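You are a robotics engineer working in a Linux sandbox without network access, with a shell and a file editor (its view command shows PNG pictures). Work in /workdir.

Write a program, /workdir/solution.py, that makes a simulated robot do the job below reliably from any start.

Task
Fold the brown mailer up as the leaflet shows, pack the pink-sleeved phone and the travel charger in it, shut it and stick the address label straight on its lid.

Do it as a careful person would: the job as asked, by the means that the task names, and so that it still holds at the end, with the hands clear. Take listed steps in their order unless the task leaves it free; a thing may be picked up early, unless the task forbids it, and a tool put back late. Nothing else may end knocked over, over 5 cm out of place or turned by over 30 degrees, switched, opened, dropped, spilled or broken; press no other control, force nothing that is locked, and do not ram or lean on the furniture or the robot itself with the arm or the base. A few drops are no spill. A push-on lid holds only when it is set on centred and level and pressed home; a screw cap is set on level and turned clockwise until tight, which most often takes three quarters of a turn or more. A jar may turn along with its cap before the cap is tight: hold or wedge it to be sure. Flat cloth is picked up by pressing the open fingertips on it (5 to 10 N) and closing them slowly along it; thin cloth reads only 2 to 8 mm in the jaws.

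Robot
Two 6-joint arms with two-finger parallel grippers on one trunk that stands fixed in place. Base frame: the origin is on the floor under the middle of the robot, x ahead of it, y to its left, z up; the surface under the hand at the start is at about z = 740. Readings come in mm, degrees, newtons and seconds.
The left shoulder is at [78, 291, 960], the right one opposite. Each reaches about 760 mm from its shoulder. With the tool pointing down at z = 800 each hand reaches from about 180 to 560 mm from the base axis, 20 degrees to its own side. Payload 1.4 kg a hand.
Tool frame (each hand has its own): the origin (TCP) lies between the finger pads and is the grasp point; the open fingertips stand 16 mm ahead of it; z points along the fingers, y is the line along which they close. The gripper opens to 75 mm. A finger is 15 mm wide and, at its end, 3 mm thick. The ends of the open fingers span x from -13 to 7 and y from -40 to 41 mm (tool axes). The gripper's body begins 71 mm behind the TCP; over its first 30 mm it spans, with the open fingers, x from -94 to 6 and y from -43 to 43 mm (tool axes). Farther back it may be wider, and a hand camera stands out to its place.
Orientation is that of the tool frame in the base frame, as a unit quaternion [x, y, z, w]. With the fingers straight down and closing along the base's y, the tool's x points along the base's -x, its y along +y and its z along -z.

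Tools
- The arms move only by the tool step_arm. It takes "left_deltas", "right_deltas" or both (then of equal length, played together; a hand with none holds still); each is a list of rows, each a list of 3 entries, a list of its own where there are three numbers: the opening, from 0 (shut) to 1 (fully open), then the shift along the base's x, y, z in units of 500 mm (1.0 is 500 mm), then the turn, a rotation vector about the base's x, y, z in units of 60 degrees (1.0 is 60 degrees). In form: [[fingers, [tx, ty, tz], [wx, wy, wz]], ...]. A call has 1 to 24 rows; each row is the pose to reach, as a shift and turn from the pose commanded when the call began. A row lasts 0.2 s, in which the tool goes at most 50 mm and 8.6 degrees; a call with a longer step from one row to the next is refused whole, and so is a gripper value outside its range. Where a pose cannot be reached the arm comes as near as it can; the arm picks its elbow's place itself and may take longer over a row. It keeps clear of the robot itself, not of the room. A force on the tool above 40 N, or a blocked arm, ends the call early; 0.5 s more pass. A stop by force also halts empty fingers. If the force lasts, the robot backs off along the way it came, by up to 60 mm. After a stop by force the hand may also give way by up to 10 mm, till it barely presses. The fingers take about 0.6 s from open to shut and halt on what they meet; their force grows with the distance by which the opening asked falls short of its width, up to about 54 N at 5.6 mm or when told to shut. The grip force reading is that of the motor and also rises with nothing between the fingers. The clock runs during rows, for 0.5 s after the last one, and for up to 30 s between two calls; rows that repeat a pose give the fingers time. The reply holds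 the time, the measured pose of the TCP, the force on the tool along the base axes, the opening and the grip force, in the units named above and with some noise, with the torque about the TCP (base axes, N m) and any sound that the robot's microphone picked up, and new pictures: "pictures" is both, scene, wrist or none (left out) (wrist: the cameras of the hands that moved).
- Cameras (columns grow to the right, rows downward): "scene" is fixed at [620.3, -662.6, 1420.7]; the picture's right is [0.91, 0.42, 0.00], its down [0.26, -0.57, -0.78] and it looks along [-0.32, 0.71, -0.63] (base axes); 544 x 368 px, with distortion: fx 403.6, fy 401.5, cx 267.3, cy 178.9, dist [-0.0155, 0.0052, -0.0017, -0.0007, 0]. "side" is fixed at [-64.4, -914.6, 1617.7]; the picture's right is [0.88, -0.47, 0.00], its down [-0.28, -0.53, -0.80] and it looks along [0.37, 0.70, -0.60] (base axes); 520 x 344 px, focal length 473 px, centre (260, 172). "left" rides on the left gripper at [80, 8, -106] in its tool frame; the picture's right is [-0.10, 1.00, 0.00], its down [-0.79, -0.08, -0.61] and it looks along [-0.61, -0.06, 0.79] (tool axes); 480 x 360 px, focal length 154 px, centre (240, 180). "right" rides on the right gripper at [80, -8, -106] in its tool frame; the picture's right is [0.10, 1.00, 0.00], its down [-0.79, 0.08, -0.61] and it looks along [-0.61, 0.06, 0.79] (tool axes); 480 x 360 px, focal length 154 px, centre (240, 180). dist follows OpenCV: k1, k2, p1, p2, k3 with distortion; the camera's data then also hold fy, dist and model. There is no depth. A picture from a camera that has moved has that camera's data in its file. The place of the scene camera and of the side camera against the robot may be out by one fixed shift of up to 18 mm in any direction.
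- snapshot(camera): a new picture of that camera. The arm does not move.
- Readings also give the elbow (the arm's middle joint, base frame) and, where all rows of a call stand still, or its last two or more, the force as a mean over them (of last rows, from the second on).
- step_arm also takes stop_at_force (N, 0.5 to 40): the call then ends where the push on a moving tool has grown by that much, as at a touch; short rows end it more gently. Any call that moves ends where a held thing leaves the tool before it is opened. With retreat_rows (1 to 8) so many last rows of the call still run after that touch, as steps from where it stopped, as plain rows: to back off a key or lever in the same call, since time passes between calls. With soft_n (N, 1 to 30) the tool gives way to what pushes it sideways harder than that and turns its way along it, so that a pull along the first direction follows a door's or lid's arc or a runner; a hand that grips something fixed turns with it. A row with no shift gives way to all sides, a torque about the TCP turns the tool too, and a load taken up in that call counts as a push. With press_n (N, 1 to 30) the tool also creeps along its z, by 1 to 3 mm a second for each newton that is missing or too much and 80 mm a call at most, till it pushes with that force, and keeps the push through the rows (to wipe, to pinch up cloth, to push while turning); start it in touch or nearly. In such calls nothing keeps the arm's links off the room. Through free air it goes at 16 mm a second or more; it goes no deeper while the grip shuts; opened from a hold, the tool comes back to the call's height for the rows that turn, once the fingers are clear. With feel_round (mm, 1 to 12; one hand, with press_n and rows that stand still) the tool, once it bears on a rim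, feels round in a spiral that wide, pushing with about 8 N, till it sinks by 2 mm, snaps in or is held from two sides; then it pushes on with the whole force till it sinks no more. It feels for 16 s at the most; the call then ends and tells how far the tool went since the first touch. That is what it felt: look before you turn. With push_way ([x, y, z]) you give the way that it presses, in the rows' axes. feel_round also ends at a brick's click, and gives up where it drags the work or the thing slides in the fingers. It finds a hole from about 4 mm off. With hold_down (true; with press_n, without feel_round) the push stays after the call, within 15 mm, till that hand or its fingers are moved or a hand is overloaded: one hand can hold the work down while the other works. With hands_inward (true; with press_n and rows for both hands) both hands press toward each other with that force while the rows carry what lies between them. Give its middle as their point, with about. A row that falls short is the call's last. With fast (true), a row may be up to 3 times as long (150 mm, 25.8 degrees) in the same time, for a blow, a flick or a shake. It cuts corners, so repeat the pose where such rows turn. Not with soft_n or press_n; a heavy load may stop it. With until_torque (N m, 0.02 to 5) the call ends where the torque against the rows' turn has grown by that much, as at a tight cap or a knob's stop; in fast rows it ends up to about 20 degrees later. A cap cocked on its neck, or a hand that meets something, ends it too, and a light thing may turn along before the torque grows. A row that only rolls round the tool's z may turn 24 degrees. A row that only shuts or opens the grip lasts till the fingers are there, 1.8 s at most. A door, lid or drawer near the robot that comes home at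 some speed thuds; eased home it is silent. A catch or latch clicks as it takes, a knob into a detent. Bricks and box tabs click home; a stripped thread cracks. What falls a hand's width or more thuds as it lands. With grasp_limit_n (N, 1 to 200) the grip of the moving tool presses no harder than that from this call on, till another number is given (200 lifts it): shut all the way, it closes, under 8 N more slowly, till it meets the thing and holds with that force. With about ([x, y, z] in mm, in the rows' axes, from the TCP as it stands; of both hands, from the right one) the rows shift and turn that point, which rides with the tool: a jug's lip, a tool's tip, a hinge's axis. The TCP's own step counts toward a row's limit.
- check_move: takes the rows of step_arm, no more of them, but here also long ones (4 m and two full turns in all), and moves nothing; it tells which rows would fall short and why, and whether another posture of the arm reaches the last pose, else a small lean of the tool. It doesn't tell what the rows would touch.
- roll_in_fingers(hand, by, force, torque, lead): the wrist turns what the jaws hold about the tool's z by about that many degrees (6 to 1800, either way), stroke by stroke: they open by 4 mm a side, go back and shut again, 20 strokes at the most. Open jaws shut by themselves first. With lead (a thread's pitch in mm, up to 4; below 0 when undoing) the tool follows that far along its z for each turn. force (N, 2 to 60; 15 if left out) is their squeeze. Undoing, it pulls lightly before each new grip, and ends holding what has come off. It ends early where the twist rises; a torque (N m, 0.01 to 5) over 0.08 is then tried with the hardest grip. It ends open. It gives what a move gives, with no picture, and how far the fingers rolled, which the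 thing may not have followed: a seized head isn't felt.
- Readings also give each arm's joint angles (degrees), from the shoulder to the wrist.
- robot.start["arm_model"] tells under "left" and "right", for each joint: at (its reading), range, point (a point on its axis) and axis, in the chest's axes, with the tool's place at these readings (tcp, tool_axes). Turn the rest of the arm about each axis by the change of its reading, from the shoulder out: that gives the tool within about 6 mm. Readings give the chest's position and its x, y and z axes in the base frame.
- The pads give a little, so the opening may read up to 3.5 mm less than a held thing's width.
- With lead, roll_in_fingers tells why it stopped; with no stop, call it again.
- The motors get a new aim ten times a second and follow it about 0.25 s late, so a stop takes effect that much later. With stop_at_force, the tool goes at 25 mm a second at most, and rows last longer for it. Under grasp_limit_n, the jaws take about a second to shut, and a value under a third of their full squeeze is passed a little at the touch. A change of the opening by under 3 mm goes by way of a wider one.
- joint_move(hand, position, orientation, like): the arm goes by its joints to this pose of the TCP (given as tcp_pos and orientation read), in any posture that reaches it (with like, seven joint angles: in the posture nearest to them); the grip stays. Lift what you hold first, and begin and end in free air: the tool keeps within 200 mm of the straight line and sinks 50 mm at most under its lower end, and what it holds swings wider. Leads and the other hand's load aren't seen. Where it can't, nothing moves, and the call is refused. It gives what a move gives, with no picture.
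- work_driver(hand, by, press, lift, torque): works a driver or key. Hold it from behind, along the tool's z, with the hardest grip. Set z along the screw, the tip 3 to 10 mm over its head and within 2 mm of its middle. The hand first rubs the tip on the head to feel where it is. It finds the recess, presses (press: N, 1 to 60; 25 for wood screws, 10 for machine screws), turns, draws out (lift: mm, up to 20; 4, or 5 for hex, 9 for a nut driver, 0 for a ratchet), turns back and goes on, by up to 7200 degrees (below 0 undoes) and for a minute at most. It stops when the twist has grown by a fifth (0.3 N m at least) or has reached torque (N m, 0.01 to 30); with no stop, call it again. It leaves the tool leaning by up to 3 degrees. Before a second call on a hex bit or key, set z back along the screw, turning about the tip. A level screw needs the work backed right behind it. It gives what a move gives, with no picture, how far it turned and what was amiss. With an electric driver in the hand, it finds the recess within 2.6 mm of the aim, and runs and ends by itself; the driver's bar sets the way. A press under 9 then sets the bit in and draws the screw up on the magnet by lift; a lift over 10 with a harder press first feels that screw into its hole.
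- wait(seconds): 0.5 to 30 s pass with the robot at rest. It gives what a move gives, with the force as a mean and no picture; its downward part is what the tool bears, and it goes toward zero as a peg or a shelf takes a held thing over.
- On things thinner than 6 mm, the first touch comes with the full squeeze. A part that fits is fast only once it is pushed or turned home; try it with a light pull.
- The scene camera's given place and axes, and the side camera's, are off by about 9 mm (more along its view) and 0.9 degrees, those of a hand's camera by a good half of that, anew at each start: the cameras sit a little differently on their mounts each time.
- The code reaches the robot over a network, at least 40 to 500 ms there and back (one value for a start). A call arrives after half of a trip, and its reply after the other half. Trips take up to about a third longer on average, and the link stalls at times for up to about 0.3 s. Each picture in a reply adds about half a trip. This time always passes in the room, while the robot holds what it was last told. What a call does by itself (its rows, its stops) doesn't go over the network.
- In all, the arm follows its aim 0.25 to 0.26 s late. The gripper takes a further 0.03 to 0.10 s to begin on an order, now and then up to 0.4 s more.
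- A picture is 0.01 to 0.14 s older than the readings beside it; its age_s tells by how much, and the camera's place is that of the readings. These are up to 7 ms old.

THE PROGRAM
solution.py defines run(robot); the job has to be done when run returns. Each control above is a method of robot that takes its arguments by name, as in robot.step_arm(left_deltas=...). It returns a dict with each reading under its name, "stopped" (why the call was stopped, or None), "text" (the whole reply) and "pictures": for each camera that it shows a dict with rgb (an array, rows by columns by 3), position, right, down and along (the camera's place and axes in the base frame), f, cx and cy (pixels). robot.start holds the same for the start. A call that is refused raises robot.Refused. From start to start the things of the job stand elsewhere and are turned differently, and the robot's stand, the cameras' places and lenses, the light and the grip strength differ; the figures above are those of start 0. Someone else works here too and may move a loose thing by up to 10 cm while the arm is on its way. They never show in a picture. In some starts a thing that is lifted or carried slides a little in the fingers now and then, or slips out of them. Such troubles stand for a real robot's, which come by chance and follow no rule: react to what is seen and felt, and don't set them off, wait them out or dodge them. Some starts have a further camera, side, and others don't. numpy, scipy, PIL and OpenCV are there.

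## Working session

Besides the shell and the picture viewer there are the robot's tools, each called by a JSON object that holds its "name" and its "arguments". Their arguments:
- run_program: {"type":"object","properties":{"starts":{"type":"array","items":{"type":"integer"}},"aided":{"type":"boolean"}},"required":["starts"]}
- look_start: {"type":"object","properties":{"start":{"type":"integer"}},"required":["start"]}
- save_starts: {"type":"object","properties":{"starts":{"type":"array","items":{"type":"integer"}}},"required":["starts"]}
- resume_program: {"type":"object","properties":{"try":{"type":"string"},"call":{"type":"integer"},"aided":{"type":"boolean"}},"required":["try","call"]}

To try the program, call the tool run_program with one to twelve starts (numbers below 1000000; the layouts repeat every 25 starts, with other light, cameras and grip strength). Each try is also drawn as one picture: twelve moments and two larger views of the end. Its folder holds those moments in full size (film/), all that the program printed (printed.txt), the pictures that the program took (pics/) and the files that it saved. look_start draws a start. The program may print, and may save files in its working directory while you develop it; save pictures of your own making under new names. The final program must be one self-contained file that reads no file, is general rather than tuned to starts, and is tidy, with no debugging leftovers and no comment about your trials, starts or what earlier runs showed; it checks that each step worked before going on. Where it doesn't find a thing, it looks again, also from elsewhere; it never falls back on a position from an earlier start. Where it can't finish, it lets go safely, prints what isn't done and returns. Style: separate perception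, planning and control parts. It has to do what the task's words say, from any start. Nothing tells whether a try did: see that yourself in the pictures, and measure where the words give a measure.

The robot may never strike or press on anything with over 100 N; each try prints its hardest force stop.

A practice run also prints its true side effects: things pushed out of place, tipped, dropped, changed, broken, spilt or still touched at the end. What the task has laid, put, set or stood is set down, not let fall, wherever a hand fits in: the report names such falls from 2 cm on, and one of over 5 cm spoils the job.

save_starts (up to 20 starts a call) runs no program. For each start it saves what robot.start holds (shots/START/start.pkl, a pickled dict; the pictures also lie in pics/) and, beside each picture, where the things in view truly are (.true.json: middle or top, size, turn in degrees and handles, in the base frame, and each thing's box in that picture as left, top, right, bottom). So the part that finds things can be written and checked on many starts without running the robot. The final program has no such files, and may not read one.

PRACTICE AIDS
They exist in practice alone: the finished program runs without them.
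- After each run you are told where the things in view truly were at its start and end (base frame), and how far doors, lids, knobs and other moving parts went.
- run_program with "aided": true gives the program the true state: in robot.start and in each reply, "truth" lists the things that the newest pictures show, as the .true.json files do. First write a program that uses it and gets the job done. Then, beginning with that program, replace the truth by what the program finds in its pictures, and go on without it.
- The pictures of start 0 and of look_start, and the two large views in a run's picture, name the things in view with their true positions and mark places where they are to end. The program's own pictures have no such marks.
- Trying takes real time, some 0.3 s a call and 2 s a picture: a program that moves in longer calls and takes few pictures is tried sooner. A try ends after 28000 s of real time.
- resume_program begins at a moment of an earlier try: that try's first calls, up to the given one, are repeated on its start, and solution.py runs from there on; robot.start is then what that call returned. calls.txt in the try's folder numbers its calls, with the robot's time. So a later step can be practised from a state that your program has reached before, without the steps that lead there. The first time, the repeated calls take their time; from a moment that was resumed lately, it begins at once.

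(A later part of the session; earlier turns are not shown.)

{"name": "run_program", "arguments": {"starts": [34000,35004,36005,37009,38012,39014,40016,41018,42020,43021,44023,45024]}}

```text
start 34000: the program ran to its end; ended at 1161 s after 608 calls; force stops 0; side effects: none; picture: runs/102_start34000/film.png
truly, at the start (base frame, mm): brown mailer middle [465.0, 80.0, 741.0], turned 96.0 degrees; pink-sleeved phone middle [312.0, 358.0, 748.0], turned 101.0 degrees; brown mailer inside top [461.0, 80.0, 743.0], turned 96.0 degrees; travel charger middle [215.0, 243.0, 749.0], turned 48.0 degrees; address label middle [313.0, -327.0, 815.0], turned -85.0 degrees; brown mailer left lid wing middle [308.0, -46.0, 741.0], turned to 0.0 degrees (shut 90.0, open 0.0); brown mailer lid middle [297.0, 62.0, 741.0], turned to -0.0 degrees (shut 90.0, open 0.0); brown mailer tuck flap middle [217.0, 53.0, 741.0], turned to -0.0 degrees (shut 90.0, open 0.0); brown mailer left back ear middle [395.0, -48.0, 741.0], turned to 0.0 degrees (shut 90.0, open 0.0); brown mailer back wall middle [380.0, 71.0, 741.0], turned to -0.0 degrees (shut 90.0, open 0.0); brown mailer right lid wing middle [284.0, 170.0, 741.0], turned to 0.0 degrees (shut 90.0, open 0.0); brown mailer right back ear middle [369.0, 190.0, 741.0], turned to 0.0 degrees (shut 90.0, open 0.0); brown mailer left outer wall middle [479.0, -46.0, 741.0], turned to -0.0 degrees (shut 90.0, open 0.0); brown mailer left wall top middle [483.0, -79.0, 741.0], turned to 0.0 degrees (shut 90.0, open 0.0); brown mailer left inner wall middle [486.0, -110.0, 741.0], turned to 0.0 degrees (shut 90.0, open 0.0); brown mailer right outer wall middle [452.0, 207.0, 741.0], turned to -0.0 degrees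 (shut 90.0, open 0.0)
truly, at the end (base frame, mm): brown mailer middle [393.0, 23.0, 741.0], turned -89.0 degrees; pink-sleeved phone middle [390.0, 23.0, 751.0], turned 91.0 degrees; brown mailer inside top [397.0, 23.0, 743.0], turned -89.0 degrees; travel charger middle [394.0, 18.0, 769.0], turned -89.0 degrees; address label middle [395.0, 0.0, 799.0], turned -89.0 degrees; brown mailer left wall top middle [391.0, 118.0, 800.0], turned to 81.8 degrees (shut 90.0, open 0.0); brown mailer right wall top middle [395.0, -73.0, 800.0], turned to 83.8 degrees (shut 90.0, open 0.0); brown mailer left outer wall middle [391.0, 121.0, 771.0], turned to 89.6 degrees (shut 90.0, open 0.0); brown mailer right front ear middle [363.0, -73.0, 770.0], turned to 89.5 degrees (shut 90.0, open 0.0); brown mailer left front ear middle [359.0, 117.0, 770.0], turned to 89.5 degrees (shut 90.0, open 0.0); brown mailer right outer wall middle [395.0, -76.0, 771.0], turned to 89.5 degrees (shut 90.0, open 0.0); brown mailer left inner wall middle [391.0, 114.0, 772.0], turned to 97.4 degrees (shut 90.0, open 0.0); brown mailer left lid wing middle [391.0, 109.0, 776.0], turned to 90.9 degrees (shut 90.0, open 0.0); label feeder middle [356.0, -323.0, 777.0], turned -85.0 degrees; brown mailer right inner wall middle [395.0, -69.0, 772.0], turned to 95.4 degrees (shut 90.0, open 0.0); brown mailer right lid wing middle [395.0, -64.0, 776.0], turned to 90.2 degrees (shut 90.0, open 0.0)
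truly, parts that move: brown mailer left lid wing turns from 90 (shut) to 0 (open) degrees: 0 at the start, -0.2 to 172 on the way, 90.9 at the end; brown mailer lid turns from 90 (shut) to 0 (open) degrees: -0 at the start, -1.9 to 92.2 on the way, 91.1 at the end; brown mailer tuck flap turns from 90 (shut) to 0 (open) degrees: -0 at the start, -0.5 to 117.2 on the way, 88.5 at the end; brown mailer left back ear turns from 90 (shut) to 0 (open) degrees: 0 at the start, -34.9 to 171.8 on the way, 89.5 at the end; brown mailer back wall turns from 90 (shut) to 0 (open) degrees: -0 at the start, -0.1 to 150.9 on the way, 91.3 at the end; brown mailer right lid wing turns from 90 (shut) to 0 (open) degrees: 0 at the start, -1.2 to 171.8 on the way, 90.2 at the end; brown mailer right back ear turns from 90 (shut) to 0 (open) degrees: 0 at the start, -35.9 to 172 on the way, 89.5 at the end; brown mailer left outer wall turns from 90 (shut) to 0 (open) degrees: -0 at the start, -0.2 to 91.1 on the way, 89.6 at the end
The mailer is folded, packed, shut and labelled.

start 35004: the program ran to its end; ended at 1092 s after 531 calls; force stops 0; side effects: none; picture: runs/102_start35004/film.png
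truly, at the start (base frame, mm): brown mailer middle [514.0, 86.0, 741.0], turned 160.0 degrees; pink-sleeved phone middle [442.0, 331.0, 748.0], turned -39.0 degrees; brown mailer inside top [513.0, 82.0, 743.0], turned 160.0 degrees; travel charger middle [559.0, 336.0, 749.0], turned -98.0 degrees; address label middle [412.0, -398.0, 815.0], turned -125.0 degrees; brown mailer right lid wing middle [354.0, -37.0, 741.0], turned to 0.0 degrees (shut 90.0, open 0.0); brown mailer right inner wall middle [334.0, 151.0, 741.0], turned to -0.0 degrees (shut 90.0, open 0.0); brown mailer right wall top middle [364.0, 140.0, 741.0], turned to -0.0 degrees (shut 90.0, open 0.0); brown mailer right front ear middle [430.0, 206.0, 741.0], turned to -0.0 degrees (shut 90.0, open 0.0); brown mailer right back ear middle [373.0, 48.0, 741.0], turned to 0.0 degrees (shut 90.0, open 0.0); brown mailer right outer wall middle [394.0, 129.0, 741.0], turned to -0.0 degrees (shut 90.0, open 0.0); brown mailer lid middle [456.0, -73.0, 741.0], turned to -0.0 degrees (shut 90.0, open 0.0); brown mailer tuck flap middle [429.0, -149.0, 741.0], turned to -0.0 degrees (shut 90.0, open 0.0); brown mailer back wall middle [485.0, 5.0, 741.0], turned to -0.0 degrees (shut 90.0, open 0.0); brown mailer front wall middle [543.0, 166.0, 741.0], turned to 0.0 degrees (shut 90.0, open 0.0); brown mailer left lid wing middle [558.0, -111.0, 741.0], turned to 0.0 degrees (shut 90.0, open 0.0)
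truly, at the end (base frame, mm): brown mailer middle [398.0, 23.0, 741.0], turned -88.0 degrees; pink-sleeved phone middle [395.0, 24.0, 751.0], turned -87.0 degrees; brown mailer inside top [402.0, 23.0, 743.0], turned -88.0 degrees; travel charger middle [395.0, 25.0, 769.0], turned -88.0 degrees; address label middle [401.0, 6.0, 799.0], turned -88.0 degrees; brown mailer left wall top middle [394.0, 118.0, 800.0], turned to 84.7 degrees (shut 90.0, open 0.0); brown mailer right wall top middle [402.0, -72.0, 800.0], turned to 85.8 degrees (shut 90.0, open 0.0); brown mailer left outer wall middle [394.0, 121.0, 771.0], turned to 89.5 degrees (shut 90.0, open 0.0); brown mailer left front ear middle [362.0, 116.0, 770.0], turned to 89.5 degrees (shut 90.0, open 0.0); brown mailer right front ear middle [370.0, -74.0, 770.0], turned to 89.5 degrees (shut 90.0, open 0.0); brown mailer left inner wall middle [394.0, 114.0, 772.0], turned to 94.6 degrees (shut 90.0, open 0.0); brown mailer left lid wing middle [395.0, 109.0, 776.0], turned to 90.9 degrees (shut 90.0, open 0.0); brown mailer right outer wall middle [402.0, -76.0, 771.0], turned to 89.5 degrees (shut 90.0, open 0.0); brown mailer right lid wing middle [402.0, -64.0, 776.0], turned to 91.0 degrees (shut 90.0, open 0.0); brown mailer right inner wall middle [402.0, -69.0, 772.0], turned to 93.5 degrees (shut 90.0, open 0.0); brown mailer left back ear middle [425.0, 119.0, 769.0], turned to 89.5 degrees (shut 90.0, open 0.0)
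truly, parts that move: brown mailer right lid wing turns from 90 (shut) to 0 (open) degrees: 0 at the start, -11.6 to 172 on the way, 91 at the end; brown mailer right inner wall turns from 90 (shut) to 0 (open) degrees: -0 at the start, -0 to 110.8 on the way, 93.5 at the end; brown mailer right wall top turns from 90 (shut) to 0 (open) degrees: -0 at the start, -0 to 97.3 on the way, 85.8 at the end; brown mailer right front ear turns from 90 (shut) to 0 (open) degrees: -0 at the start, -62.6 to 172 on the way, 89.5 at the end; brown mailer right back ear turns from 90 (shut) to 0 (open) degrees: 0 at the start, -38.4 to 172 on the way, 89.5 at the end; brown mailer right outer wall turns from 90 (shut) to 0 (open) degrees: -0 at the start, -3.4 to 90.4 on the way, 89.5 at the end; brown mailer lid turns from 90 (shut) to 0 (open) degrees: -0 at the start, -4 to 92 on the way, 91.1 at the end; brown mailer tuck flap turns from 90 (shut) to 0 (open) degrees: -0 at the start, -0.8 to 116.9 on the way, 88.5 at the end
The mailer is folded, packed, shut and labelled.

start 36005: the program ran to its end; ended at 1163 s after 561 calls; force stops 0; side effects: none; picture: runs/102_start36005/film.png
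truly, at the start (base frame, mm): brown mailer middle [425.0, 85.0, 741.0], turned -90.0 degrees; pink-sleeved phone middle [377.0, 398.0, 748.0], turned -102.0 degrees; brown mailer inside top [429.0, 85.0, 743.0], turned -90.0 degrees; travel charger middle [531.0, 326.0, 749.0], turned -129.0 degrees; address label middle [438.0, -289.0, 815.0], turned -64.0 degrees; brown mailer right front ear middle [340.0, -34.0, 741.0], turned to -0.0 degrees (shut 90.0, open 0.0); brown mailer right outer wall middle [424.0, -42.0, 741.0], turned to -0.0 degrees (shut 90.0, open 0.0); brown mailer right wall top middle [424.0, -75.0, 741.0], turned to 0.0 degrees (shut 90.0, open 0.0); brown mailer front wall middle [339.0, 85.0, 741.0], turned to -0.0 degrees (shut 90.0, open 0.0); brown mailer right inner wall middle [424.0, -107.0, 741.0], turned to 0.0 degrees (shut 90.0, open 0.0); brown mailer right back ear middle [508.0, -35.0, 741.0], turned to 0.0 degrees (shut 90.0, open 0.0); brown mailer left front ear middle [341.0, 205.0, 741.0], turned to -0.0 degrees (shut 90.0, open 0.0); label feeder middle [476.0, -270.0, 777.0], turned -64.0 degrees; brown mailer back wall middle [510.0, 85.0, 741.0], turned to -0.0 degrees (shut 90.0, open 0.0); brown mailer left outer wall middle [425.0, 213.0, 741.0], turned to -0.0 degrees (shut 90.0, open 0.0); brown mailer right lid wing middle [595.0, -24.0, 741.0], turned to 0.0 degrees (shut 90.0, open 0.0)
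truly, at the end (base frame, mm): brown mailer middle [422.0, 23.0, 741.0], turned -62.0 degrees; pink-sleeved phone middle [417.0, 27.0, 751.0], turned 119.0 degrees; travel charger middle [418.0, 29.0, 769.0], turned 118.0 degrees; address label middle [432.0, 2.0, 799.0], turned -62.0 degrees; brown mailer left wall top middle [377.0, 107.0, 800.0], turned to 84.9 degrees (shut 90.0, open 0.0); brown mailer left back ear middle [405.0, 122.0, 769.0], turned to 89.5 degrees (shut 90.0, open 0.0); label feeder middle [476.0, -270.0, 777.0], turned -64.0 degrees; brown mailer left outer wall middle [376.0, 110.0, 771.0], turned to 89.5 degrees (shut 90.0, open 0.0); brown mailer right front ear middle [439.0, -76.0, 770.0], turned to 89.5 degrees (shut 90.0, open 0.0); brown mailer right wall top middle [467.0, -61.0, 800.0], turned to 84.9 degrees (shut 90.0, open 0.0); brown mailer left inner wall middle [379.0, 104.0, 772.0], turned to 94.4 degrees (shut 90.0, open 0.0); brown mailer left lid wing middle [382.0, 100.0, 776.0], turned to 91.2 degrees (shut 90.0, open 0.0); brown mailer left front ear middle [349.0, 92.0, 770.0], turned to 89.5 degrees (shut 90.0, open 0.0); brown mailer right outer wall middle [469.0, -64.0, 771.0], turned to 89.5 degrees (shut 90.0, open 0.0); brown mailer right lid wing middle [463.0, -53.0, 776.0], turned to 90.8 degrees (shut 90.0, open 0.0); brown mailer right inner wall middle [465.0, -57.0, 772.0], turned to 94.4 degrees (shut 90.0, open 0.0)
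truly, parts that move: brown mailer right front ear turns from 90 (shut) to 0 (open) degrees: -0 at the start, -70.5 to 172 on the way, 89.5 at the end; brown mailer right outer wall turns from 90 (shut) to 0 (open) degrees: -0 at the start, -5 to 90.4 on the way, 89.5 at the end; brown mailer right wall top turns from 90 (shut) to 0 (open) degrees: 0 at the start, -0.3 to 98.1 on the way, 84.9 at the end; brown mailer front wall turns from 90 (shut) to 0 (open) degrees: -0 at the start, -0.1 to 158.8 on the way, 89 at the end; brown mailer right inner wall turns from 90 (shut) to 0 (open) degrees: 0 at the start, 0 to 111.5 on the way, 94.4 at the end; brown mailer right back ear turns from 90 (shut) to 0 (open) degrees: 0 at the start, -39.5 to 171.4 on the way, 89.5 at the end; brown mailer left front ear turns from 90 (shut) to 0 (open) degrees: -0 at the start, -70.5 to 171.9 on the way, 89.5 at the end; brown mailer back wall turns from 90 (shut) to 0 (open) degrees: -0 at the start, -0 to 151.8 on the way, 91.3 at the end
trying again: the finger did not stay on the flap's edge
The mailer is folded, packed, shut and labelled.

start 37009: the program ran to its end; ended at 1051 s after 518 calls; force stops 0; side effects: none; picture: runs/102_start37009/film.png
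truly, at the start (base frame, mm): brown mailer middle [350.0, 92.0, 741.0], turned -68.0 degrees; pink-sleeved phone middle [472.0, 357.0, 748.0], turned 17.0 degrees; brown mailer inside top [354.0, 94.0, 743.0], turned -68.0 degrees; travel charger middle [337.0, 366.0, 749.0], turned 69.0 degrees; address label middle [356.0, -334.0, 815.0], turned -77.0 degrees; brown mailer right front ear middle [317.0, -50.0, 741.0], turned to -0.0 degrees (shut 90.0, open 0.0); brown mailer left wall top middle [289.0, 240.0, 741.0], turned to 0.0 degrees (shut 90.0, open 0.0); brown mailer left inner wall middle [277.0, 270.0, 741.0], turned to 0.0 degrees (shut 90.0, open 0.0); brown mailer left outer wall middle [302.0, 210.0, 741.0], turned to -0.0 degrees (shut 90.0, open 0.0); brown mailer left back ear middle [382.0, 235.0, 741.0], turned to 0.0 degrees (shut 90.0, open 0.0); brown mailer front wall middle [271.0, 60.0, 741.0], turned to 0.0 degrees (shut 90.0, open 0.0); brown mailer right outer wall middle [398.0, -26.0, 741.0], turned to -0.0 degrees (shut 90.0, open 0.0); brown mailer right wall top middle [410.0, -56.0, 741.0], turned to 0.0 degrees (shut 90.0, open 0.0); brown mailer left front ear middle [227.0, 171.0, 741.0], turned to -0.0 degrees (shut 90.0, open 0.0); brown mailer left lid wing middle [467.0, 257.0, 741.0], turned to 0.0 degrees (shut 90.0, open 0.0); brown mailer right inner wall middle [422.0, -85.0, 741.0], turned to 0.0 degrees (shut 90.0, open 0.0)
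truly, at the end (base frame, mm): brown mailer middle [403.0, 26.0, 741.0], turned -88.0 degrees; pink-sleeved phone middle [399.0, 26.0, 751.0], turned 92.0 degrees; brown mailer inside top [407.0, 26.0, 743.0], turned -88.0 degrees; travel charger middle [400.0, 29.0, 769.0], turned -88.0 degrees; address label middle [402.0, 6.0, 799.0], turned -88.0 degrees; brown mailer right wall top middle [407.0, -69.0, 800.0], turned to 85.9 degrees (shut 90.0, open 0.0); brown mailer left wall top middle [399.0, 121.0, 800.0], turned to 84.2 degrees (shut 90.0, open 0.0); brown mailer right front ear middle [375.0, -71.0, 770.0], turned to 89.5 degrees (shut 90.0, open 0.0); brown mailer right outer wall middle [407.0, -73.0, 771.0], turned to 89.5 degrees (shut 90.0, open 0.0); brown mailer left outer wall middle [399.0, 124.0, 771.0], turned to 89.5 degrees (shut 90.0, open 0.0); brown mailer left front ear middle [367.0, 119.0, 770.0], turned to 89.5 degrees (shut 90.0, open 0.0); brown mailer right lid wing middle [406.0, -61.0, 776.0], turned to 90.0 degrees (shut 90.0, open 0.0); brown mailer right inner wall middle [406.0, -66.0, 771.0], turned to 93.4 degrees (shut 90.0, open 0.0); brown mailer left inner wall middle [399.0, 117.0, 772.0], turned to 95.1 degrees (shut 90.0, open 0.0); brown mailer left lid wing middle [400.0, 113.0, 776.0], turned to 90.3 degrees (shut 90.0, open 0.0); label feeder middle [398.0, -325.0, 777.0], turned -77.0 degrees
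truly, parts that move: brown mailer right front ear turns from 90 (shut) to 0 (open) degrees: -0 at the start, -69.4 to 172 on the way, 89.5 at the end; brown mailer left wall top turns from 90 (shut) to 0 (open) degrees: 0 at the start, 0 to 95 on the way, 84.2 at the end; brown mailer left inner wall turns from 90 (shut) to 0 (open) degrees: 0 at the start, 0 to 111.3 on the way, 95.1 at the end; brown mailer left outer wall turns from 90 (shut) to 0 (open) degrees: -0 at the start, -0.2 to 90.4 on the way, 89.5 at the end; brown mailer left back ear turns from 90 (shut) to 0 (open) degrees: 0 at the start, -39.6 to 172 on the way, 89.5 at the end; brown mailer front wall turns from 90 (shut) to 0 (open) degrees: 0 at the start, 0 to 158.6 on the way, 89 at the end; brown mailer right outer wall turns from 90 (shut) to 0 (open) degrees: -0 at the start, -3.4 to 90.4 on the way, 89.5 at the end; brown mailer right wall top turns from 90 (shut) to 0 (open) degrees: 0 at the start, 0 to 94.2 on the way, 85.9 at the end
The mailer is folded, packed, shut and labelled.

start 38012: the program ran to its end; ended at 1306 s after 598 calls; force stops 0; side effects: none; picture: runs/102_start38012/film.png
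truly, at the start (base frame, mm): brown mailer middle [508.0, -56.0, 741.0], turned 87.0 degrees; pink-sleeved phone middle [363.0, 241.0, 748.0], turned 168.0 degrees; brown mailer inside top [504.0, -56.0, 743.0], turned 87.0 degrees; travel charger middle [424.0, 139.0, 749.0], turned 139.0 degrees; address label middle [352.0, -476.0, 815.0], turned -102.0 degrees; brown mailer left lid wing middle [333.0, -156.0, 741.0], turned to 0.0 degrees (shut 90.0, open 0.0); brown mailer right lid wing middle [343.0, 60.0, 741.0], turned to 0.0 degrees (shut 90.0, open 0.0); brown mailer lid middle [339.0, -48.0, 741.0], turned to -0.0 degrees (shut 90.0, open 0.0); brown mailer tuck flap middle [259.0, -44.0, 741.0], turned to -0.0 degrees (shut 90.0, open 0.0); brown mailer right back ear middle [430.0, 68.0, 741.0], turned to 0.0 degrees (shut 90.0, open 0.0); brown mailer left back ear middle [419.0, -172.0, 741.0], turned to 0.0 degrees (shut 90.0, open 0.0); brown mailer back wall middle [423.0, -52.0, 741.0], turned to -0.0 degrees (shut 90.0, open 0.0); brown mailer right wall top middle [516.0, 104.0, 741.0], turned to 0.0 degrees (shut 90.0, open 0.0); brown mailer right inner wall middle [517.0, 136.0, 741.0], turned to 0.0 degrees (shut 90.0, open 0.0); brown mailer right outer wall middle [514.0, 71.0, 741.0], turned to -0.0 degrees (shut 90.0, open 0.0); brown mailer left outer wall middle [502.0, -183.0, 741.0], turned to -0.0 degrees (shut 90.0, open 0.0)
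truly, at the end (base frame, mm): brown mailer middle [416.0, 17.0, 741.0], turned -88.0 degrees; pink-sleeved phone middle [413.0, 20.0, 751.0], turned 92.0 degrees; brown mailer inside top [420.0, 17.0, 743.0], turned -88.0 degrees; travel charger middle [411.0, 20.0, 769.0], turned 93.0 degrees; address label middle [416.0, -6.0, 799.0], turned -88.0 degrees; brown mailer left wall top middle [412.0, 112.0, 800.0], turned to 85.3 degrees (shut 90.0, open 0.0); brown mailer right wall top middle [419.0, -79.0, 800.0], turned to 84.8 degrees (shut 90.0, open 0.0); brown mailer right front ear middle [387.0, -80.0, 770.0], turned to 89.5 degrees (shut 90.0, open 0.0); brown mailer left front ear middle [380.0, 110.0, 770.0], turned to 89.5 degrees (shut 90.0, open 0.0); brown mailer left outer wall middle [412.0, 115.0, 771.0], turned to 89.5 degrees (shut 90.0, open 0.0); brown mailer right outer wall middle [419.0, -82.0, 771.0], turned to 89.5 degrees (shut 90.0, open 0.0); brown mailer left inner wall middle [412.0, 108.0, 772.0], turned to 93.9 degrees (shut 90.0, open 0.0); brown mailer left lid wing middle [413.0, 103.0, 776.0], turned to 92.0 degrees (shut 90.0, open 0.0); brown mailer right inner wall middle [419.0, -75.0, 772.0], turned to 94.5 degrees (shut 90.0, open 0.0); brown mailer right lid wing middle [419.0, -70.0, 776.0], turned to 92.0 degrees (shut 90.0, open 0.0); brown mailer left back ear middle [443.0, 113.0, 769.0], turned to 89.5 degrees (shut 90.0, open 0.0)
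truly, parts that move: brown mailer left lid wing turns from 90 (shut) to 0 (open) degrees: 0 at the start, -0.1 to 172 on the way, 92 at the end; brown mailer right lid wing turns from 90 (shut) to 0 (open) degrees: 0 at the start, -3 to 172 on the way, 92 at the end; brown mailer lid turns from 90 (shut) to 0 (open) degrees: -0 at the start, -1.1 to 92.2 on the way, 91.1 at the end; brown mailer tuck flap turns from 90 (shut) to 0 (open) degrees: -0 at the start, -2.6 to 110 on the way, 88.5 at the end; brown mailer right back ear turns from 90 (shut) to 0 (open) degrees: 0 at the start, -39.6 to 172 on the way, 89.5 at the end; brown mailer left back ear turns from 90 (shut) to 0 (open) degrees: 0 at the start, -39.1 to 172 on the way, 89.5 at the end; brown mailer back wall turns from 90 (shut) to 0 (open) degrees: -0 at the start, -0 to 151.8 on the way, 91.3 at the end; brown mailer right wall top turns from 90 (shut) to 0 (open) degrees: 0 at the start, 0 to 97.6 on the way, 84.8 at the end
trying again: the charger is not in the fingers
The mailer is folded, packed, shut and labelled.

start 39014: the program ran to its end; ended at 1048 s after 523 calls; force stops 0; side effects: none; picture: runs/102_start39014/film.png
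truly, at the start (base frame, mm): brown mailer middle [420.0, -90.0, 741.0], turned -86.0 degrees; pink-sleeved phone middle [322.0, 374.0, 748.0], turned -86.0 degrees; brown mailer inside top [424.0, -90.0, 743.0], turned -86.0 degrees; travel charger middle [453.0, 190.0, 749.0], turned -63.0 degrees; address label middle [322.0, -439.0, 815.0], turned -91.0 degrees; brown mailer front wall middle [335.0, -96.0, 741.0], turned to 0.0 degrees (shut 90.0, open 0.0); brown mailer right front ear middle [344.0, -215.0, 741.0], turned to -0.0 degrees (shut 90.0, open 0.0); brown mailer right outer wall middle [428.0, -218.0, 741.0], turned to -0.0 degrees (shut 90.0, open 0.0); brown mailer right wall top middle [430.0, -250.0, 741.0], turned to 0.0 degrees (shut 90.0, open 0.0); brown mailer left front ear middle [329.0, 24.0, 741.0], turned to -0.0 degrees (shut 90.0, open 0.0); brown mailer right inner wall middle [432.0, -282.0, 741.0], turned to 0.0 degrees (shut 90.0, open 0.0); brown mailer left outer wall middle [412.0, 37.0, 741.0], turned to -0.0 degrees (shut 90.0, open 0.0); brown mailer back wall middle [506.0, -85.0, 741.0], turned to -0.0 degrees (shut 90.0, open 0.0); brown mailer right back ear middle [512.0, -205.0, 741.0], turned to 0.0 degrees (shut 90.0, open 0.0); brown mailer left wall top middle [410.0, 69.0, 741.0], turned to 0.0 degrees (shut 90.0, open 0.0); brown mailer left back ear middle [497.0, 35.0, 741.0], turned to 0.0 degrees (shut 90.0, open 0.0)
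truly, at the end (base frame, mm): brown mailer middle [403.0, 20.0, 741.0], turned -66.0 degrees; pink-sleeved phone middle [400.0, 19.0, 751.0], turned -66.0 degrees; brown mailer inside top [407.0, 21.0, 743.0], turned -66.0 degrees; address label middle [409.0, -2.0, 799.0], turned -66.0 degrees; brown mailer left wall top middle [365.0, 107.0, 800.0], turned to 84.0 degrees (shut 90.0, open 0.0); brown mailer left back ear middle [393.0, 119.0, 769.0], turned to 89.5 degrees (shut 90.0, open 0.0); brown mailer left outer wall middle [363.0, 110.0, 771.0], turned to 89.5 degrees (shut 90.0, open 0.0); brown mailer right wall top middle [442.0, -67.0, 800.0], turned to 83.3 degrees (shut 90.0, open 0.0); brown mailer right front ear middle [413.0, -80.0, 770.0], turned to 89.5 degrees (shut 90.0, open 0.0); brown mailer left lid wing middle [368.0, 100.0, 776.0], turned to 90.0 degrees (shut 90.0, open 0.0); brown mailer left inner wall middle [366.0, 103.0, 772.0], turned to 95.3 degrees (shut 90.0, open 0.0); brown mailer left front ear middle [336.0, 94.0, 770.0], turned to 89.5 degrees (shut 90.0, open 0.0); brown mailer right outer wall middle [443.0, -70.0, 771.0], turned to 89.6 degrees (shut 90.0, open 0.0); brown mailer right lid wing middle [439.0, -59.0, 776.0], turned to 90.7 degrees (shut 90.0, open 0.0); brown mailer right inner wall middle [440.0, -64.0, 772.0], turned to 95.9 degrees (shut 90.0, open 0.0); brown mailer right back ear middle [470.0, -55.0, 769.0], turned to 89.5 degrees (shut 90.0, open 0.0)
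truly, parts that move: brown mailer front wall turns from 90 (shut) to 0 (open) degrees: 0 at the start, 0 to 158.7 on the way, 89 at the end; brown mailer right front ear turns from 90 (shut) to 0 (open) degrees: -0 at the start, -70.1 to 172 on the way, 89.5 at the end; brown mailer right outer wall turns from 90 (shut) to 0 (open) degrees: -0 at the start, -3.2 to 90.4 on the way, 89.6 at the end; brown mailer right wall top turns from 90 (shut) to 0 (open) degrees: 0 at the start, 0 to 97.8 on the way, 83.3 at the end; brown mailer left front ear turns from 90 (shut) to 0 (open) degrees: -0 at the start, -70.1 to 172 on the way, 89.5 at the end; brown mailer right inner wall turns from 90 (shut) to 0 (open) degrees: 0 at the start, 0 to 110.9 on the way, 95.9 at the end; brown mailer left outer wall turns from 90 (shut) to 0 (open) degrees: -0 at the start, -0.2 to 90.4 on the way, 89.5 at the end; brown mailer back wall turns from 90 (shut) to 0 (open) degrees: -0 at the start, -0 to 151.2 on the way, 91.3 at the end
The mailer is folded, packed, shut and labelled.

start 40016: the program ran to its end; ended at 1205 s after 590 calls; force stops 0; side effects: none; picture: runs/102_start40016/film.png
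truly, at the start (base frame, mm): brown mailer middle [521.0, 8.0, 741.0], turned 134.0 degrees; pink-sleeved phone middle [376.0, 263.0, 748.0], turned 159.0 degrees; brown mailer inside top [518.0, 6.0, 743.0], turned 134.0 degrees; travel charger middle [549.0, 286.0, 749.0], turned -119.0 degrees; address label middle [341.0, -324.0, 815.0], turned -98.0 degrees; brown mailer right lid wing middle [323.0, -33.0, 741.0], turned to 0.0 degrees (shut 90.0, open 0.0); brown mailer tuck flap middle [342.0, -166.0, 741.0], turned to -0.0 degrees (shut 90.0, open 0.0); brown mailer lid middle [399.0, -110.0, 741.0], turned to -0.0 degrees (shut 90.0, open 0.0); brown mailer right back ear middle [377.0, 35.0, 741.0], turned to 0.0 degrees (shut 90.0, open 0.0); brown mailer back wall middle [459.0, -51.0, 741.0], turned to -0.0 degrees (shut 90.0, open 0.0); brown mailer left lid wing middle [475.0, -188.0, 741.0], turned to 0.0 degrees (shut 90.0, open 0.0); brown mailer right outer wall middle [431.0, 100.0, 741.0], turned to -0.0 degrees (shut 90.0, open 0.0); label feeder middle [384.0, -330.0, 777.0], turned -98.0 degrees; brown mailer right wall top middle [409.0, 123.0, 741.0], turned to 0.0 degrees (shut 90.0, open 0.0); brown mailer left back ear middle [544.0, -136.0, 741.0], turned to 0.0 degrees (shut 90.0, open 0.0); brown mailer right inner wall middle [386.0, 145.0, 741.0], turned to 0.0 degrees (shut 90.0, open 0.0)
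truly, at the end (base frame, mm): brown mailer middle [395.0, 21.0, 741.0], turned -88.0 degrees; pink-sleeved phone middle [394.0, 22.0, 751.0], turned 93.0 degrees; travel charger middle [396.0, 21.0, 769.0], turned 92.0 degrees; address label middle [399.0, 4.0, 799.0], turned -88.0 degrees; brown mailer left wall top middle [391.0, 116.0, 800.0], turned to 84.7 degrees (shut 90.0, open 0.0); brown mailer right wall top middle [399.0, -74.0, 800.0], turned to 84.3 degrees (shut 90.0, open 0.0); brown mailer left outer wall middle [391.0, 120.0, 771.0], turned to 89.5 degrees (shut 90.0, open 0.0); brown mailer left front ear middle [359.0, 115.0, 770.0], turned to 89.5 degrees (shut 90.0, open 0.0); brown mailer right front ear middle [367.0, -75.0, 770.0], turned to 89.5 degrees (shut 90.0, open 0.0); brown mailer left inner wall middle [392.0, 112.0, 772.0], turned to 94.6 degrees (shut 90.0, open 0.0); brown mailer right outer wall middle [399.0, -77.0, 771.0], turned to 89.5 degrees (shut 90.0, open 0.0); brown mailer left lid wing middle [392.0, 108.0, 776.0], turned to 90.8 degrees (shut 90.0, open 0.0); brown mailer right inner wall middle [399.0, -70.0, 772.0], turned to 95.0 degrees (shut 90.0, open 0.0); brown mailer right lid wing middle [399.0, -65.0, 776.0], turned to 91.1 degrees (shut 90.0, open 0.0); brown mailer left back ear middle [422.0, 117.0, 769.0], turned to 89.5 degrees (shut 90.0, open 0.0); label feeder middle [384.0, -330.0, 777.0], turned -98.0 degrees
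truly, parts that move: brown mailer right lid wing turns from 90 (shut) to 0 (open) degrees: 0 at the start, -8.8 to 172 on the way, 91.1 at the end; brown mailer tuck flap turns from 90 (shut) to 0 (open) degrees: -0 at the start, -0.7 to 117.3 on the way, 88.5 at the end; brown mailer lid turns from 90 (shut) to 0 (open) degrees: -0 at the start, -3.5 to 91.1 on the way, 91.1 at the end; brown mailer right back ear turns from 90 (shut) to 0 (open) degrees: 0 at the start, -33.1 to 172 on the way, 89.5 at the end; brown mailer back wall turns from 90 (shut) to 0 (open) degrees: -0 at the start, -0.1 to 150.1 on the way, 91.3 at the end; brown mailer left lid wing turns from 90 (shut) to 0 (open) degrees: 0 at the start, 0 to 172 on the way, 90.8 at the end; brown mailer right outer wall turns from 90 (shut) to 0 (open) degrees: -0 at the start, -6.2 to 90.5 on the way, 89.5 at the end; brown mailer right wall top turns from 90 (shut) to 0 (open) degrees: 0 at the start, 0 to 96.6 on the way, 84.3 at the end
The mailer is folded, packed, shut and labelled.

start 41018: the program ran to its end; ended at 1062 s after 541 calls; force stops 0; side effects: none; picture: runs/102_start41018/film.png
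truly, at the start (base frame, mm): brown mailer middle [475.0, -107.0, 741.0], turned -48.0 degrees; pink-sleeved phone middle [353.0, 182.0, 748.0], turned 115.0 degrees; brown mailer inside top [478.0, -104.0, 743.0], turned -48.0 degrees; travel charger middle [462.0, 147.0, 749.0], turned 81.0 degrees; address label middle [402.0, -392.0, 815.0], turned -121.0 degrees; brown mailer front wall middle [411.0, -163.0, 741.0], turned to 0.0 degrees (shut 90.0, open 0.0); brown mailer left inner wall middle [347.0, 36.0, 741.0], turned to 0.0 degrees (shut 90.0, open 0.0); brown mailer left front ear middle [332.0, -73.0, 741.0], turned to -0.0 degrees (shut 90.0, open 0.0); brown mailer left wall top middle [368.0, 13.0, 741.0], turned to 0.0 degrees (shut 90.0, open 0.0); brown mailer left outer wall middle [390.0, -12.0, 741.0], turned to -0.0 degrees (shut 90.0, open 0.0); brown mailer left back ear middle [458.0, 39.0, 741.0], turned to 0.0 degrees (shut 90.0, open 0.0); brown mailer right front ear middle [492.0, -252.0, 741.0], turned to -0.0 degrees (shut 90.0, open 0.0); brown mailer right outer wall middle [560.0, -202.0, 741.0], turned to -0.0 degrees (shut 90.0, open 0.0); brown mailer left lid wing middle [530.0, 87.0, 741.0], turned to 0.0 degrees (shut 90.0, open 0.0); label feeder middle [439.0, -414.0, 777.0], turned -121.0 degrees; brown mailer back wall middle [539.0, -50.0, 741.0], turned to -0.0 degrees (shut 90.0, open 0.0)
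truly, at the end (base frame, mm): brown mailer middle [388.0, 20.0, 741.0], turned -88.0 degrees; pink-sleeved phone middle [387.0, 15.0, 751.0], turned 92.0 degrees; address label middle [392.0, 3.0, 799.0], turned -89.0 degrees; brown mailer left wall top middle [386.0, 115.0, 800.0], turned to 83.1 degrees (shut 90.0, open 0.0); brown mailer right wall top middle [391.0, -75.0, 800.0], turned to 83.3 degrees (shut 90.0, open 0.0); brown mailer left outer wall middle [385.0, 118.0, 771.0], turned to 89.6 degrees (shut 90.0, open 0.0); brown mailer right front ear middle [359.0, -76.0, 770.0], turned to 89.5 degrees (shut 90.0, open 0.0); brown mailer left front ear middle [354.0, 114.0, 770.0], turned to 89.5 degrees (shut 90.0, open 0.0); brown mailer right outer wall middle [391.0, -79.0, 771.0], turned to 89.6 degrees (shut 90.0, open 0.0); brown mailer left lid wing middle [386.0, 107.0, 776.0], turned to 89.6 degrees (shut 90.0, open 0.0); brown mailer left inner wall middle [386.0, 111.0, 772.0], turned to 96.2 degrees (shut 90.0, open 0.0); brown mailer right inner wall middle [391.0, -72.0, 772.0], turned to 96.0 degrees (shut 90.0, open 0.0); brown mailer right lid wing middle [391.0, -67.0, 776.0], turned to 91.2 degrees (shut 90.0, open 0.0); brown mailer right back ear middle [422.0, -75.0, 769.0], turned to 89.5 degrees (shut 90.0, open 0.0); brown mailer lid middle [388.0, 20.0, 797.0], turned to 91.1 degrees (shut 90.0, open 0.0); brown mailer front wall middle [331.0, 18.0, 770.0], turned to 89.0 degrees (shut 90.0, open 0.0)
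truly, parts that move: brown mailer front wall turns from 90 (shut) to 0 (open) degrees: 0 at the start, 0 to 158.6 on the way, 89 at the end; brown mailer left inner wall turns from 90 (shut) to 0 (open) degrees: 0 at the start, 0 to 111.1 on the way, 96.2 at the end; brown mailer left front ear turns from 90 (shut) to 0 (open) degrees: -0 at the start, -68.6 to 172 on the way, 89.5 at the end; brown mailer left wall top turns from 90 (shut) to 0 (open) degrees: 0 at the start, 0 to 96.2 on the way, 83.1 at the end; brown mailer left outer wall turns from 90 (shut) to 0 (open) degrees: -0 at the start, -0.2 to 90.4 on the way, 89.6 at the end; brown mailer left back ear turns from 90 (shut) to 0 (open) degrees: 0 at the start, -30.7 to 172 on the way, 89.5 at the end; brown mailer right front ear turns from 90 (shut) to 0 (open) degrees: -0 at the start, -68.6 to 172 on the way, 89.5 at the end; brown mailer right outer wall turns from 90 (shut) to 0 (open) degrees: -0 at the start, -6.3 to 90.4 on the way, 89.6 at the end
The mailer is folded, packed, shut and labelled.

start 42020: the program ran to its end; ended at 1066 s after 507 calls; force stops 0; side effects: none; picture: runs/102_start42020/film.png
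truly, at the start (base frame, mm): brown mailer middle [459.0, -73.0, 741.0], turned -74.0 degrees; pink-sleeved phone middle [631.0, 177.0, 748.0], turned 47.0 degrees; brown mailer inside top [463.0, -72.0, 743.0], turned -74.0 degrees; travel charger middle [497.0, 285.0, 749.0], turned -159.0 degrees; address label middle [415.0, -404.0, 815.0], turned -89.0 degrees; brown mailer front wall middle [378.0, -96.0, 741.0], turned to 0.0 degrees (shut 90.0, open 0.0); brown mailer left front ear middle [345.0, 19.0, 741.0], turned to -0.0 degrees (shut 90.0, open 0.0); brown mailer left inner wall middle [406.0, 111.0, 741.0], turned to 0.0 degrees (shut 90.0, open 0.0); brown mailer left wall top middle [415.0, 81.0, 741.0], turned to 0.0 degrees (shut 90.0, open 0.0); brown mailer left outer wall middle [424.0, 50.0, 741.0], turned to -0.0 degrees (shut 90.0, open 0.0); brown mailer right front ear middle [412.0, -211.0, 741.0], turned to -0.0 degrees (shut 90.0, open 0.0); brown mailer left back ear middle [507.0, 66.0, 741.0], turned to 0.0 degrees (shut 90.0, open 0.0); brown mailer right outer wall middle [495.0, -195.0, 741.0], turned to -0.0 degrees (shut 90.0, open 0.0); brown mailer right wall top middle [504.0, -226.0, 741.0], turned to 0.0 degrees (shut 90.0, open 0.0); brown mailer back wall middle [542.0, -49.0, 741.0], turned to -0.0 degrees (shut 90.0, open 0.0); brown mailer right inner wall middle [513.0, -257.0, 741.0], turned to 0.0 degrees (shut 90.0, open 0.0)
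truly, at the end (base frame, mm): brown mailer middle [397.0, 17.0, 741.0], turned -89.0 degrees; pink-sleeved phone middle [393.0, 19.0, 751.0], turned -89.0 degrees; brown mailer inside top [401.0, 17.0, 743.0], turned -89.0 degrees; travel charger middle [396.0, 17.0, 769.0], turned 90.0 degrees; address label middle [399.0, -6.0, 799.0], turned -89.0 degrees; brown mailer left wall top middle [395.0, 112.0, 800.0], turned to 84.0 degrees (shut 90.0, open 0.0); brown mailer right wall top middle [399.0, -78.0, 800.0], turned to 83.6 degrees (shut 90.0, open 0.0); brown mailer right front ear middle [367.0, -79.0, 770.0], turned to 89.5 degrees (shut 90.0, open 0.0); brown mailer left front ear middle [363.0, 112.0, 770.0], turned to 89.5 degrees (shut 90.0, open 0.0); brown mailer left outer wall middle [395.0, 116.0, 771.0], turned to 89.5 degrees (shut 90.0, open 0.0); brown mailer right outer wall middle [399.0, -81.0, 771.0], turned to 89.5 degrees (shut 90.0, open 0.0); brown mailer left inner wall middle [395.0, 109.0, 772.0], turned to 95.2 degrees (shut 90.0, open 0.0); brown mailer left lid wing middle [395.0, 104.0, 776.0], turned to 90.5 degrees (shut 90.0, open 0.0); brown mailer right inner wall middle [399.0, -74.0, 772.0], turned to 95.7 degrees (shut 90.0, open 0.0); brown mailer right lid wing middle [399.0, -69.0, 776.0], turned to 91.3 degrees (shut 90.0, open 0.0); brown mailer left back ear middle [426.0, 113.0, 769.0], turned to 89.5 degrees (shut 90.0, open 0.0)
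truly, parts that move: brown mailer front wall turns from 90 (shut) to 0 (open) degrees: 0 at the start, -0.1 to 157.7 on the way, 88.1 at the end; brown mailer left front ear turns from 90 (shut) to 0 (open) degrees: -0 at the start, -65.7 to 172 on the way, 89.5 at the end; brown mailer left inner wall turns from 90 (shut) to 0 (open) degrees: 0 at the start, 0 to 111.2 on the way, 95.2 at the end; brown mailer left wall top turns from 90 (shut) to 0 (open) degrees: 0 at the start, 0 to 97.4 on the way, 84 at the end; brown mailer left outer wall turns from 90 (shut) to 0 (open) degrees: -0 at the start, -0.2 to 90.4 on the way, 89.5 at the end; brown mailer right front ear turns from 90 (shut) to 0 (open) degrees: -0 at the start, -65.7 to 172 on the way, 89.5 at the end; brown mailer left back ear turns from 90 (shut) to 0 (open) degrees: 0 at the start, -39.2 to 172 on the way, 89.5 at the end; brown mailer right outer wall turns from 90 (shut) to 0 (open) degrees: -0 at the start, -3.6 to 90.4 on the way, 89.5 at the end
The mailer is folded, packed, shut and labelled.

start 43021: the program ran to its end; ended at 1169 s after 554 calls; force stops 0; side effects: none; picture: runs/102_start43021/film.png
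truly, at the start (base frame, mm): brown mailer middle [411.0, -96.0, 741.0], turned -129.0 degrees; pink-sleeved phone middle [305.0, 146.0, 748.0], turned -111.0 degrees; brown mailer inside top [414.0, -98.0, 743.0], turned -129.0 degrees; travel charger middle [304.0, 313.0, 749.0], turned -79.0 degrees; address label middle [329.0, -454.0, 815.0], turned -59.0 degrees; brown mailer left front ear middle [420.0, 51.0, 741.0], turned to -0.0 degrees (shut 90.0, open 0.0); brown mailer right wall top middle [311.0, -220.0, 741.0], turned to 0.0 degrees (shut 90.0, open 0.0); brown mailer right outer wall middle [331.0, -195.0, 741.0], turned to -0.0 degrees (shut 90.0, open 0.0); brown mailer right inner wall middle [291.0, -245.0, 741.0], turned to 0.0 degrees (shut 90.0, open 0.0); brown mailer right front ear middle [270.0, -137.0, 741.0], turned to -0.0 degrees (shut 90.0, open 0.0); brown mailer front wall middle [344.0, -42.0, 741.0], turned to 0.0 degrees (shut 90.0, open 0.0); brown mailer right back ear middle [402.0, -242.0, 741.0], turned to 0.0 degrees (shut 90.0, open 0.0); brown mailer left outer wall middle [490.0, 4.0, 741.0], turned to -0.0 degrees (shut 90.0, open 0.0); brown mailer left wall top middle [511.0, 29.0, 741.0], turned to 0.0 degrees (shut 90.0, open 0.0); brown mailer left inner wall middle [531.0, 54.0, 741.0], turned to 0.0 degrees (shut 90.0, open 0.0); brown mailer back wall middle [478.0, -149.0, 741.0], turned to -0.0 degrees (shut 90.0, open 0.0)
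truly, at the end (base frame, mm): brown mailer middle [415.0, 27.0, 741.0], turned -63.0 degrees; pink-sleeved phone middle [411.0, 32.0, 751.0], turned -63.0 degrees; brown mailer inside top [418.0, 29.0, 743.0], turned -63.0 degrees; travel charger middle [415.0, 25.0, 769.0], turned -62.0 degrees; address label middle [423.0, 9.0, 799.0], turned -63.0 degrees; brown mailer left wall top middle [371.0, 111.0, 800.0], turned to 83.3 degrees (shut 90.0, open 0.0); brown mailer left back ear middle [399.0, 125.0, 769.0], turned to 89.5 degrees (shut 90.0, open 0.0); brown mailer left outer wall middle [370.0, 114.0, 771.0], turned to 89.6 degrees (shut 90.0, open 0.0); brown mailer right front ear middle [430.0, -72.0, 770.0], turned to 89.5 degrees (shut 90.0, open 0.0); brown mailer right wall top middle [458.0, -58.0, 800.0], turned to 85.6 degrees (shut 90.0, open 0.0); brown mailer left inner wall middle [373.0, 108.0, 772.0], turned to 95.9 degrees (shut 90.0, open 0.0); brown mailer left lid wing middle [375.0, 104.0, 776.0], turned to 90.8 degrees (shut 90.0, open 0.0); brown mailer left front ear middle [343.0, 97.0, 770.0], turned to 89.5 degrees (shut 90.0, open 0.0); brown mailer right outer wall middle [460.0, -61.0, 771.0], turned to 89.5 degrees (shut 90.0, open 0.0); brown mailer right lid wing middle [455.0, -50.0, 776.0], turned to 91.3 degrees (shut 90.0, open 0.0); brown mailer right inner wall middle [457.0, -54.0, 772.0], turned to 93.7 degrees (shut 90.0, open 0.0)
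truly, parts that move: brown mailer left front ear turns from 90 (shut) to 0 (open) degrees: -0 at the start, -46 to 172 on the way, 89.5 at the end; brown mailer right wall top turns from 90 (shut) to 0 (open) degrees: 0 at the start, 0 to 92.8 on the way, 85.6 at the end; brown mailer right outer wall turns from 90 (shut) to 0 (open) degrees: -0 at the start, -3.6 to 90.4 on the way, 89.5 at the end; brown mailer right inner wall turns from 90 (shut) to 0 (open) degrees: 0 at the start, 0 to 111.3 on the way, 93.7 at the end; brown mailer right front ear turns from 90 (shut) to 0 (open) degrees: -0 at the start, -46.3 to 171.9 on the way, 89.5 at the end; brown mailer front wall turns from 90 (shut) to 0 (open) degrees: 0 at the start, 0 to 152.2 on the way, 89 at the end; brown mailer right back ear turns from 90 (shut) to 0 (open) degrees: 0 at the start, -32.8 to 172 on the way, 89.5 at the end; brown mailer left outer wall turns from 90 (shut) to 0 (open) degrees: -0 at the start, -0.2 to 90.4 on the way, 89.6 at the end
trying again: the finger did not stay on the flap's edge
The mailer is folded, packed, shut and labelled.

start 44023: the program ran to its end; ended at 1063 s after 502 calls; force stops 0; side effects: none; picture: runs/102_start44023/film.png
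truly, at the start (base frame, mm): brown mailer middle [364.0, 64.0, 741.0], turned -110.0 degrees; pink-sleeved phone middle [339.0, 479.0, 748.0], turned 176.0 degrees; brown mailer inside top [368.0, 62.0, 743.0], turned -110.0 degrees; travel charger middle [277.0, 317.0, 749.0], turned -107.0 degrees; address label middle [347.0, -297.0, 815.0], turned -84.0 degrees; brown mailer right front ear middle [245.0, -21.0, 741.0], turned to -0.0 degrees (shut 90.0, open 0.0); brown mailer right outer wall middle [322.0, -56.0, 741.0], turned to -0.0 degrees (shut 90.0, open 0.0); brown mailer right wall top middle [311.0, -87.0, 741.0], turned to 0.0 degrees (shut 90.0, open 0.0); brown mailer right inner wall middle [300.0, -117.0, 741.0], turned to 0.0 degrees (shut 90.0, open 0.0); brown mailer front wall middle [284.0, 92.0, 741.0], turned to 0.0 degrees (shut 90.0, open 0.0); brown mailer right back ear middle [404.0, -78.0, 741.0], turned to 0.0 degrees (shut 90.0, open 0.0); brown mailer back wall middle [445.0, 35.0, 741.0], turned to -0.0 degrees (shut 90.0, open 0.0); brown mailer left front ear middle [325.0, 205.0, 741.0], turned to -0.0 degrees (shut 90.0, open 0.0); brown mailer right lid wing middle [489.0, -96.0, 741.0], turned to 0.0 degrees (shut 90.0, open 0.0); brown mailer left wall top middle [418.0, 214.0, 741.0], turned to 0.0 degrees (shut 90.0, open 0.0); brown mailer left inner wall middle [429.0, 244.0, 741.0], turned to 0.0 degrees (shut 90.0, open 0.0)
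truly, at the end (base frame, mm): brown mailer middle [408.0, 16.0, 741.0], turned -89.0 degrees; pink-sleeved phone middle [405.0, 17.0, 751.0], turned 91.0 degrees; brown mailer inside top [412.0, 17.0, 743.0], turned -89.0 degrees; travel charger middle [406.0, 19.0, 769.0], turned -89.0 degrees; address label middle [412.0, 0.0, 799.0], turned -89.0 degrees; brown mailer left wall top middle [407.0, 112.0, 800.0], turned to 84.1 degrees (shut 90.0, open 0.0); label feeder middle [390.0, -292.0, 777.0], turned -84.0 degrees; brown mailer right wall top middle [410.0, -79.0, 800.0], turned to 84.8 degrees (shut 90.0, open 0.0); brown mailer left outer wall middle [407.0, 115.0, 771.0], turned to 89.5 degrees (shut 90.0, open 0.0); brown mailer right front ear middle [378.0, -79.0, 770.0], turned to 89.5 degrees (shut 90.0, open 0.0); brown mailer left front ear middle [375.0, 111.0, 770.0], turned to 89.5 degrees (shut 90.0, open 0.0); brown mailer right outer wall middle [410.0, -82.0, 771.0], turned to 89.5 degrees (shut 90.0, open 0.0); brown mailer left inner wall middle [407.0, 108.0, 772.0], turned to 95.2 degrees (shut 90.0, open 0.0); brown mailer left lid wing middle [407.0, 103.0, 776.0], turned to 90.3 degrees (shut 90.0, open 0.0); brown mailer right inner wall middle [410.0, -75.0, 772.0], turned to 94.4 degrees (shut 90.0, open 0.0); brown mailer right lid wing middle [410.0, -70.0, 776.0], turned to 91.6 degrees (shut 90.0, open 0.0)
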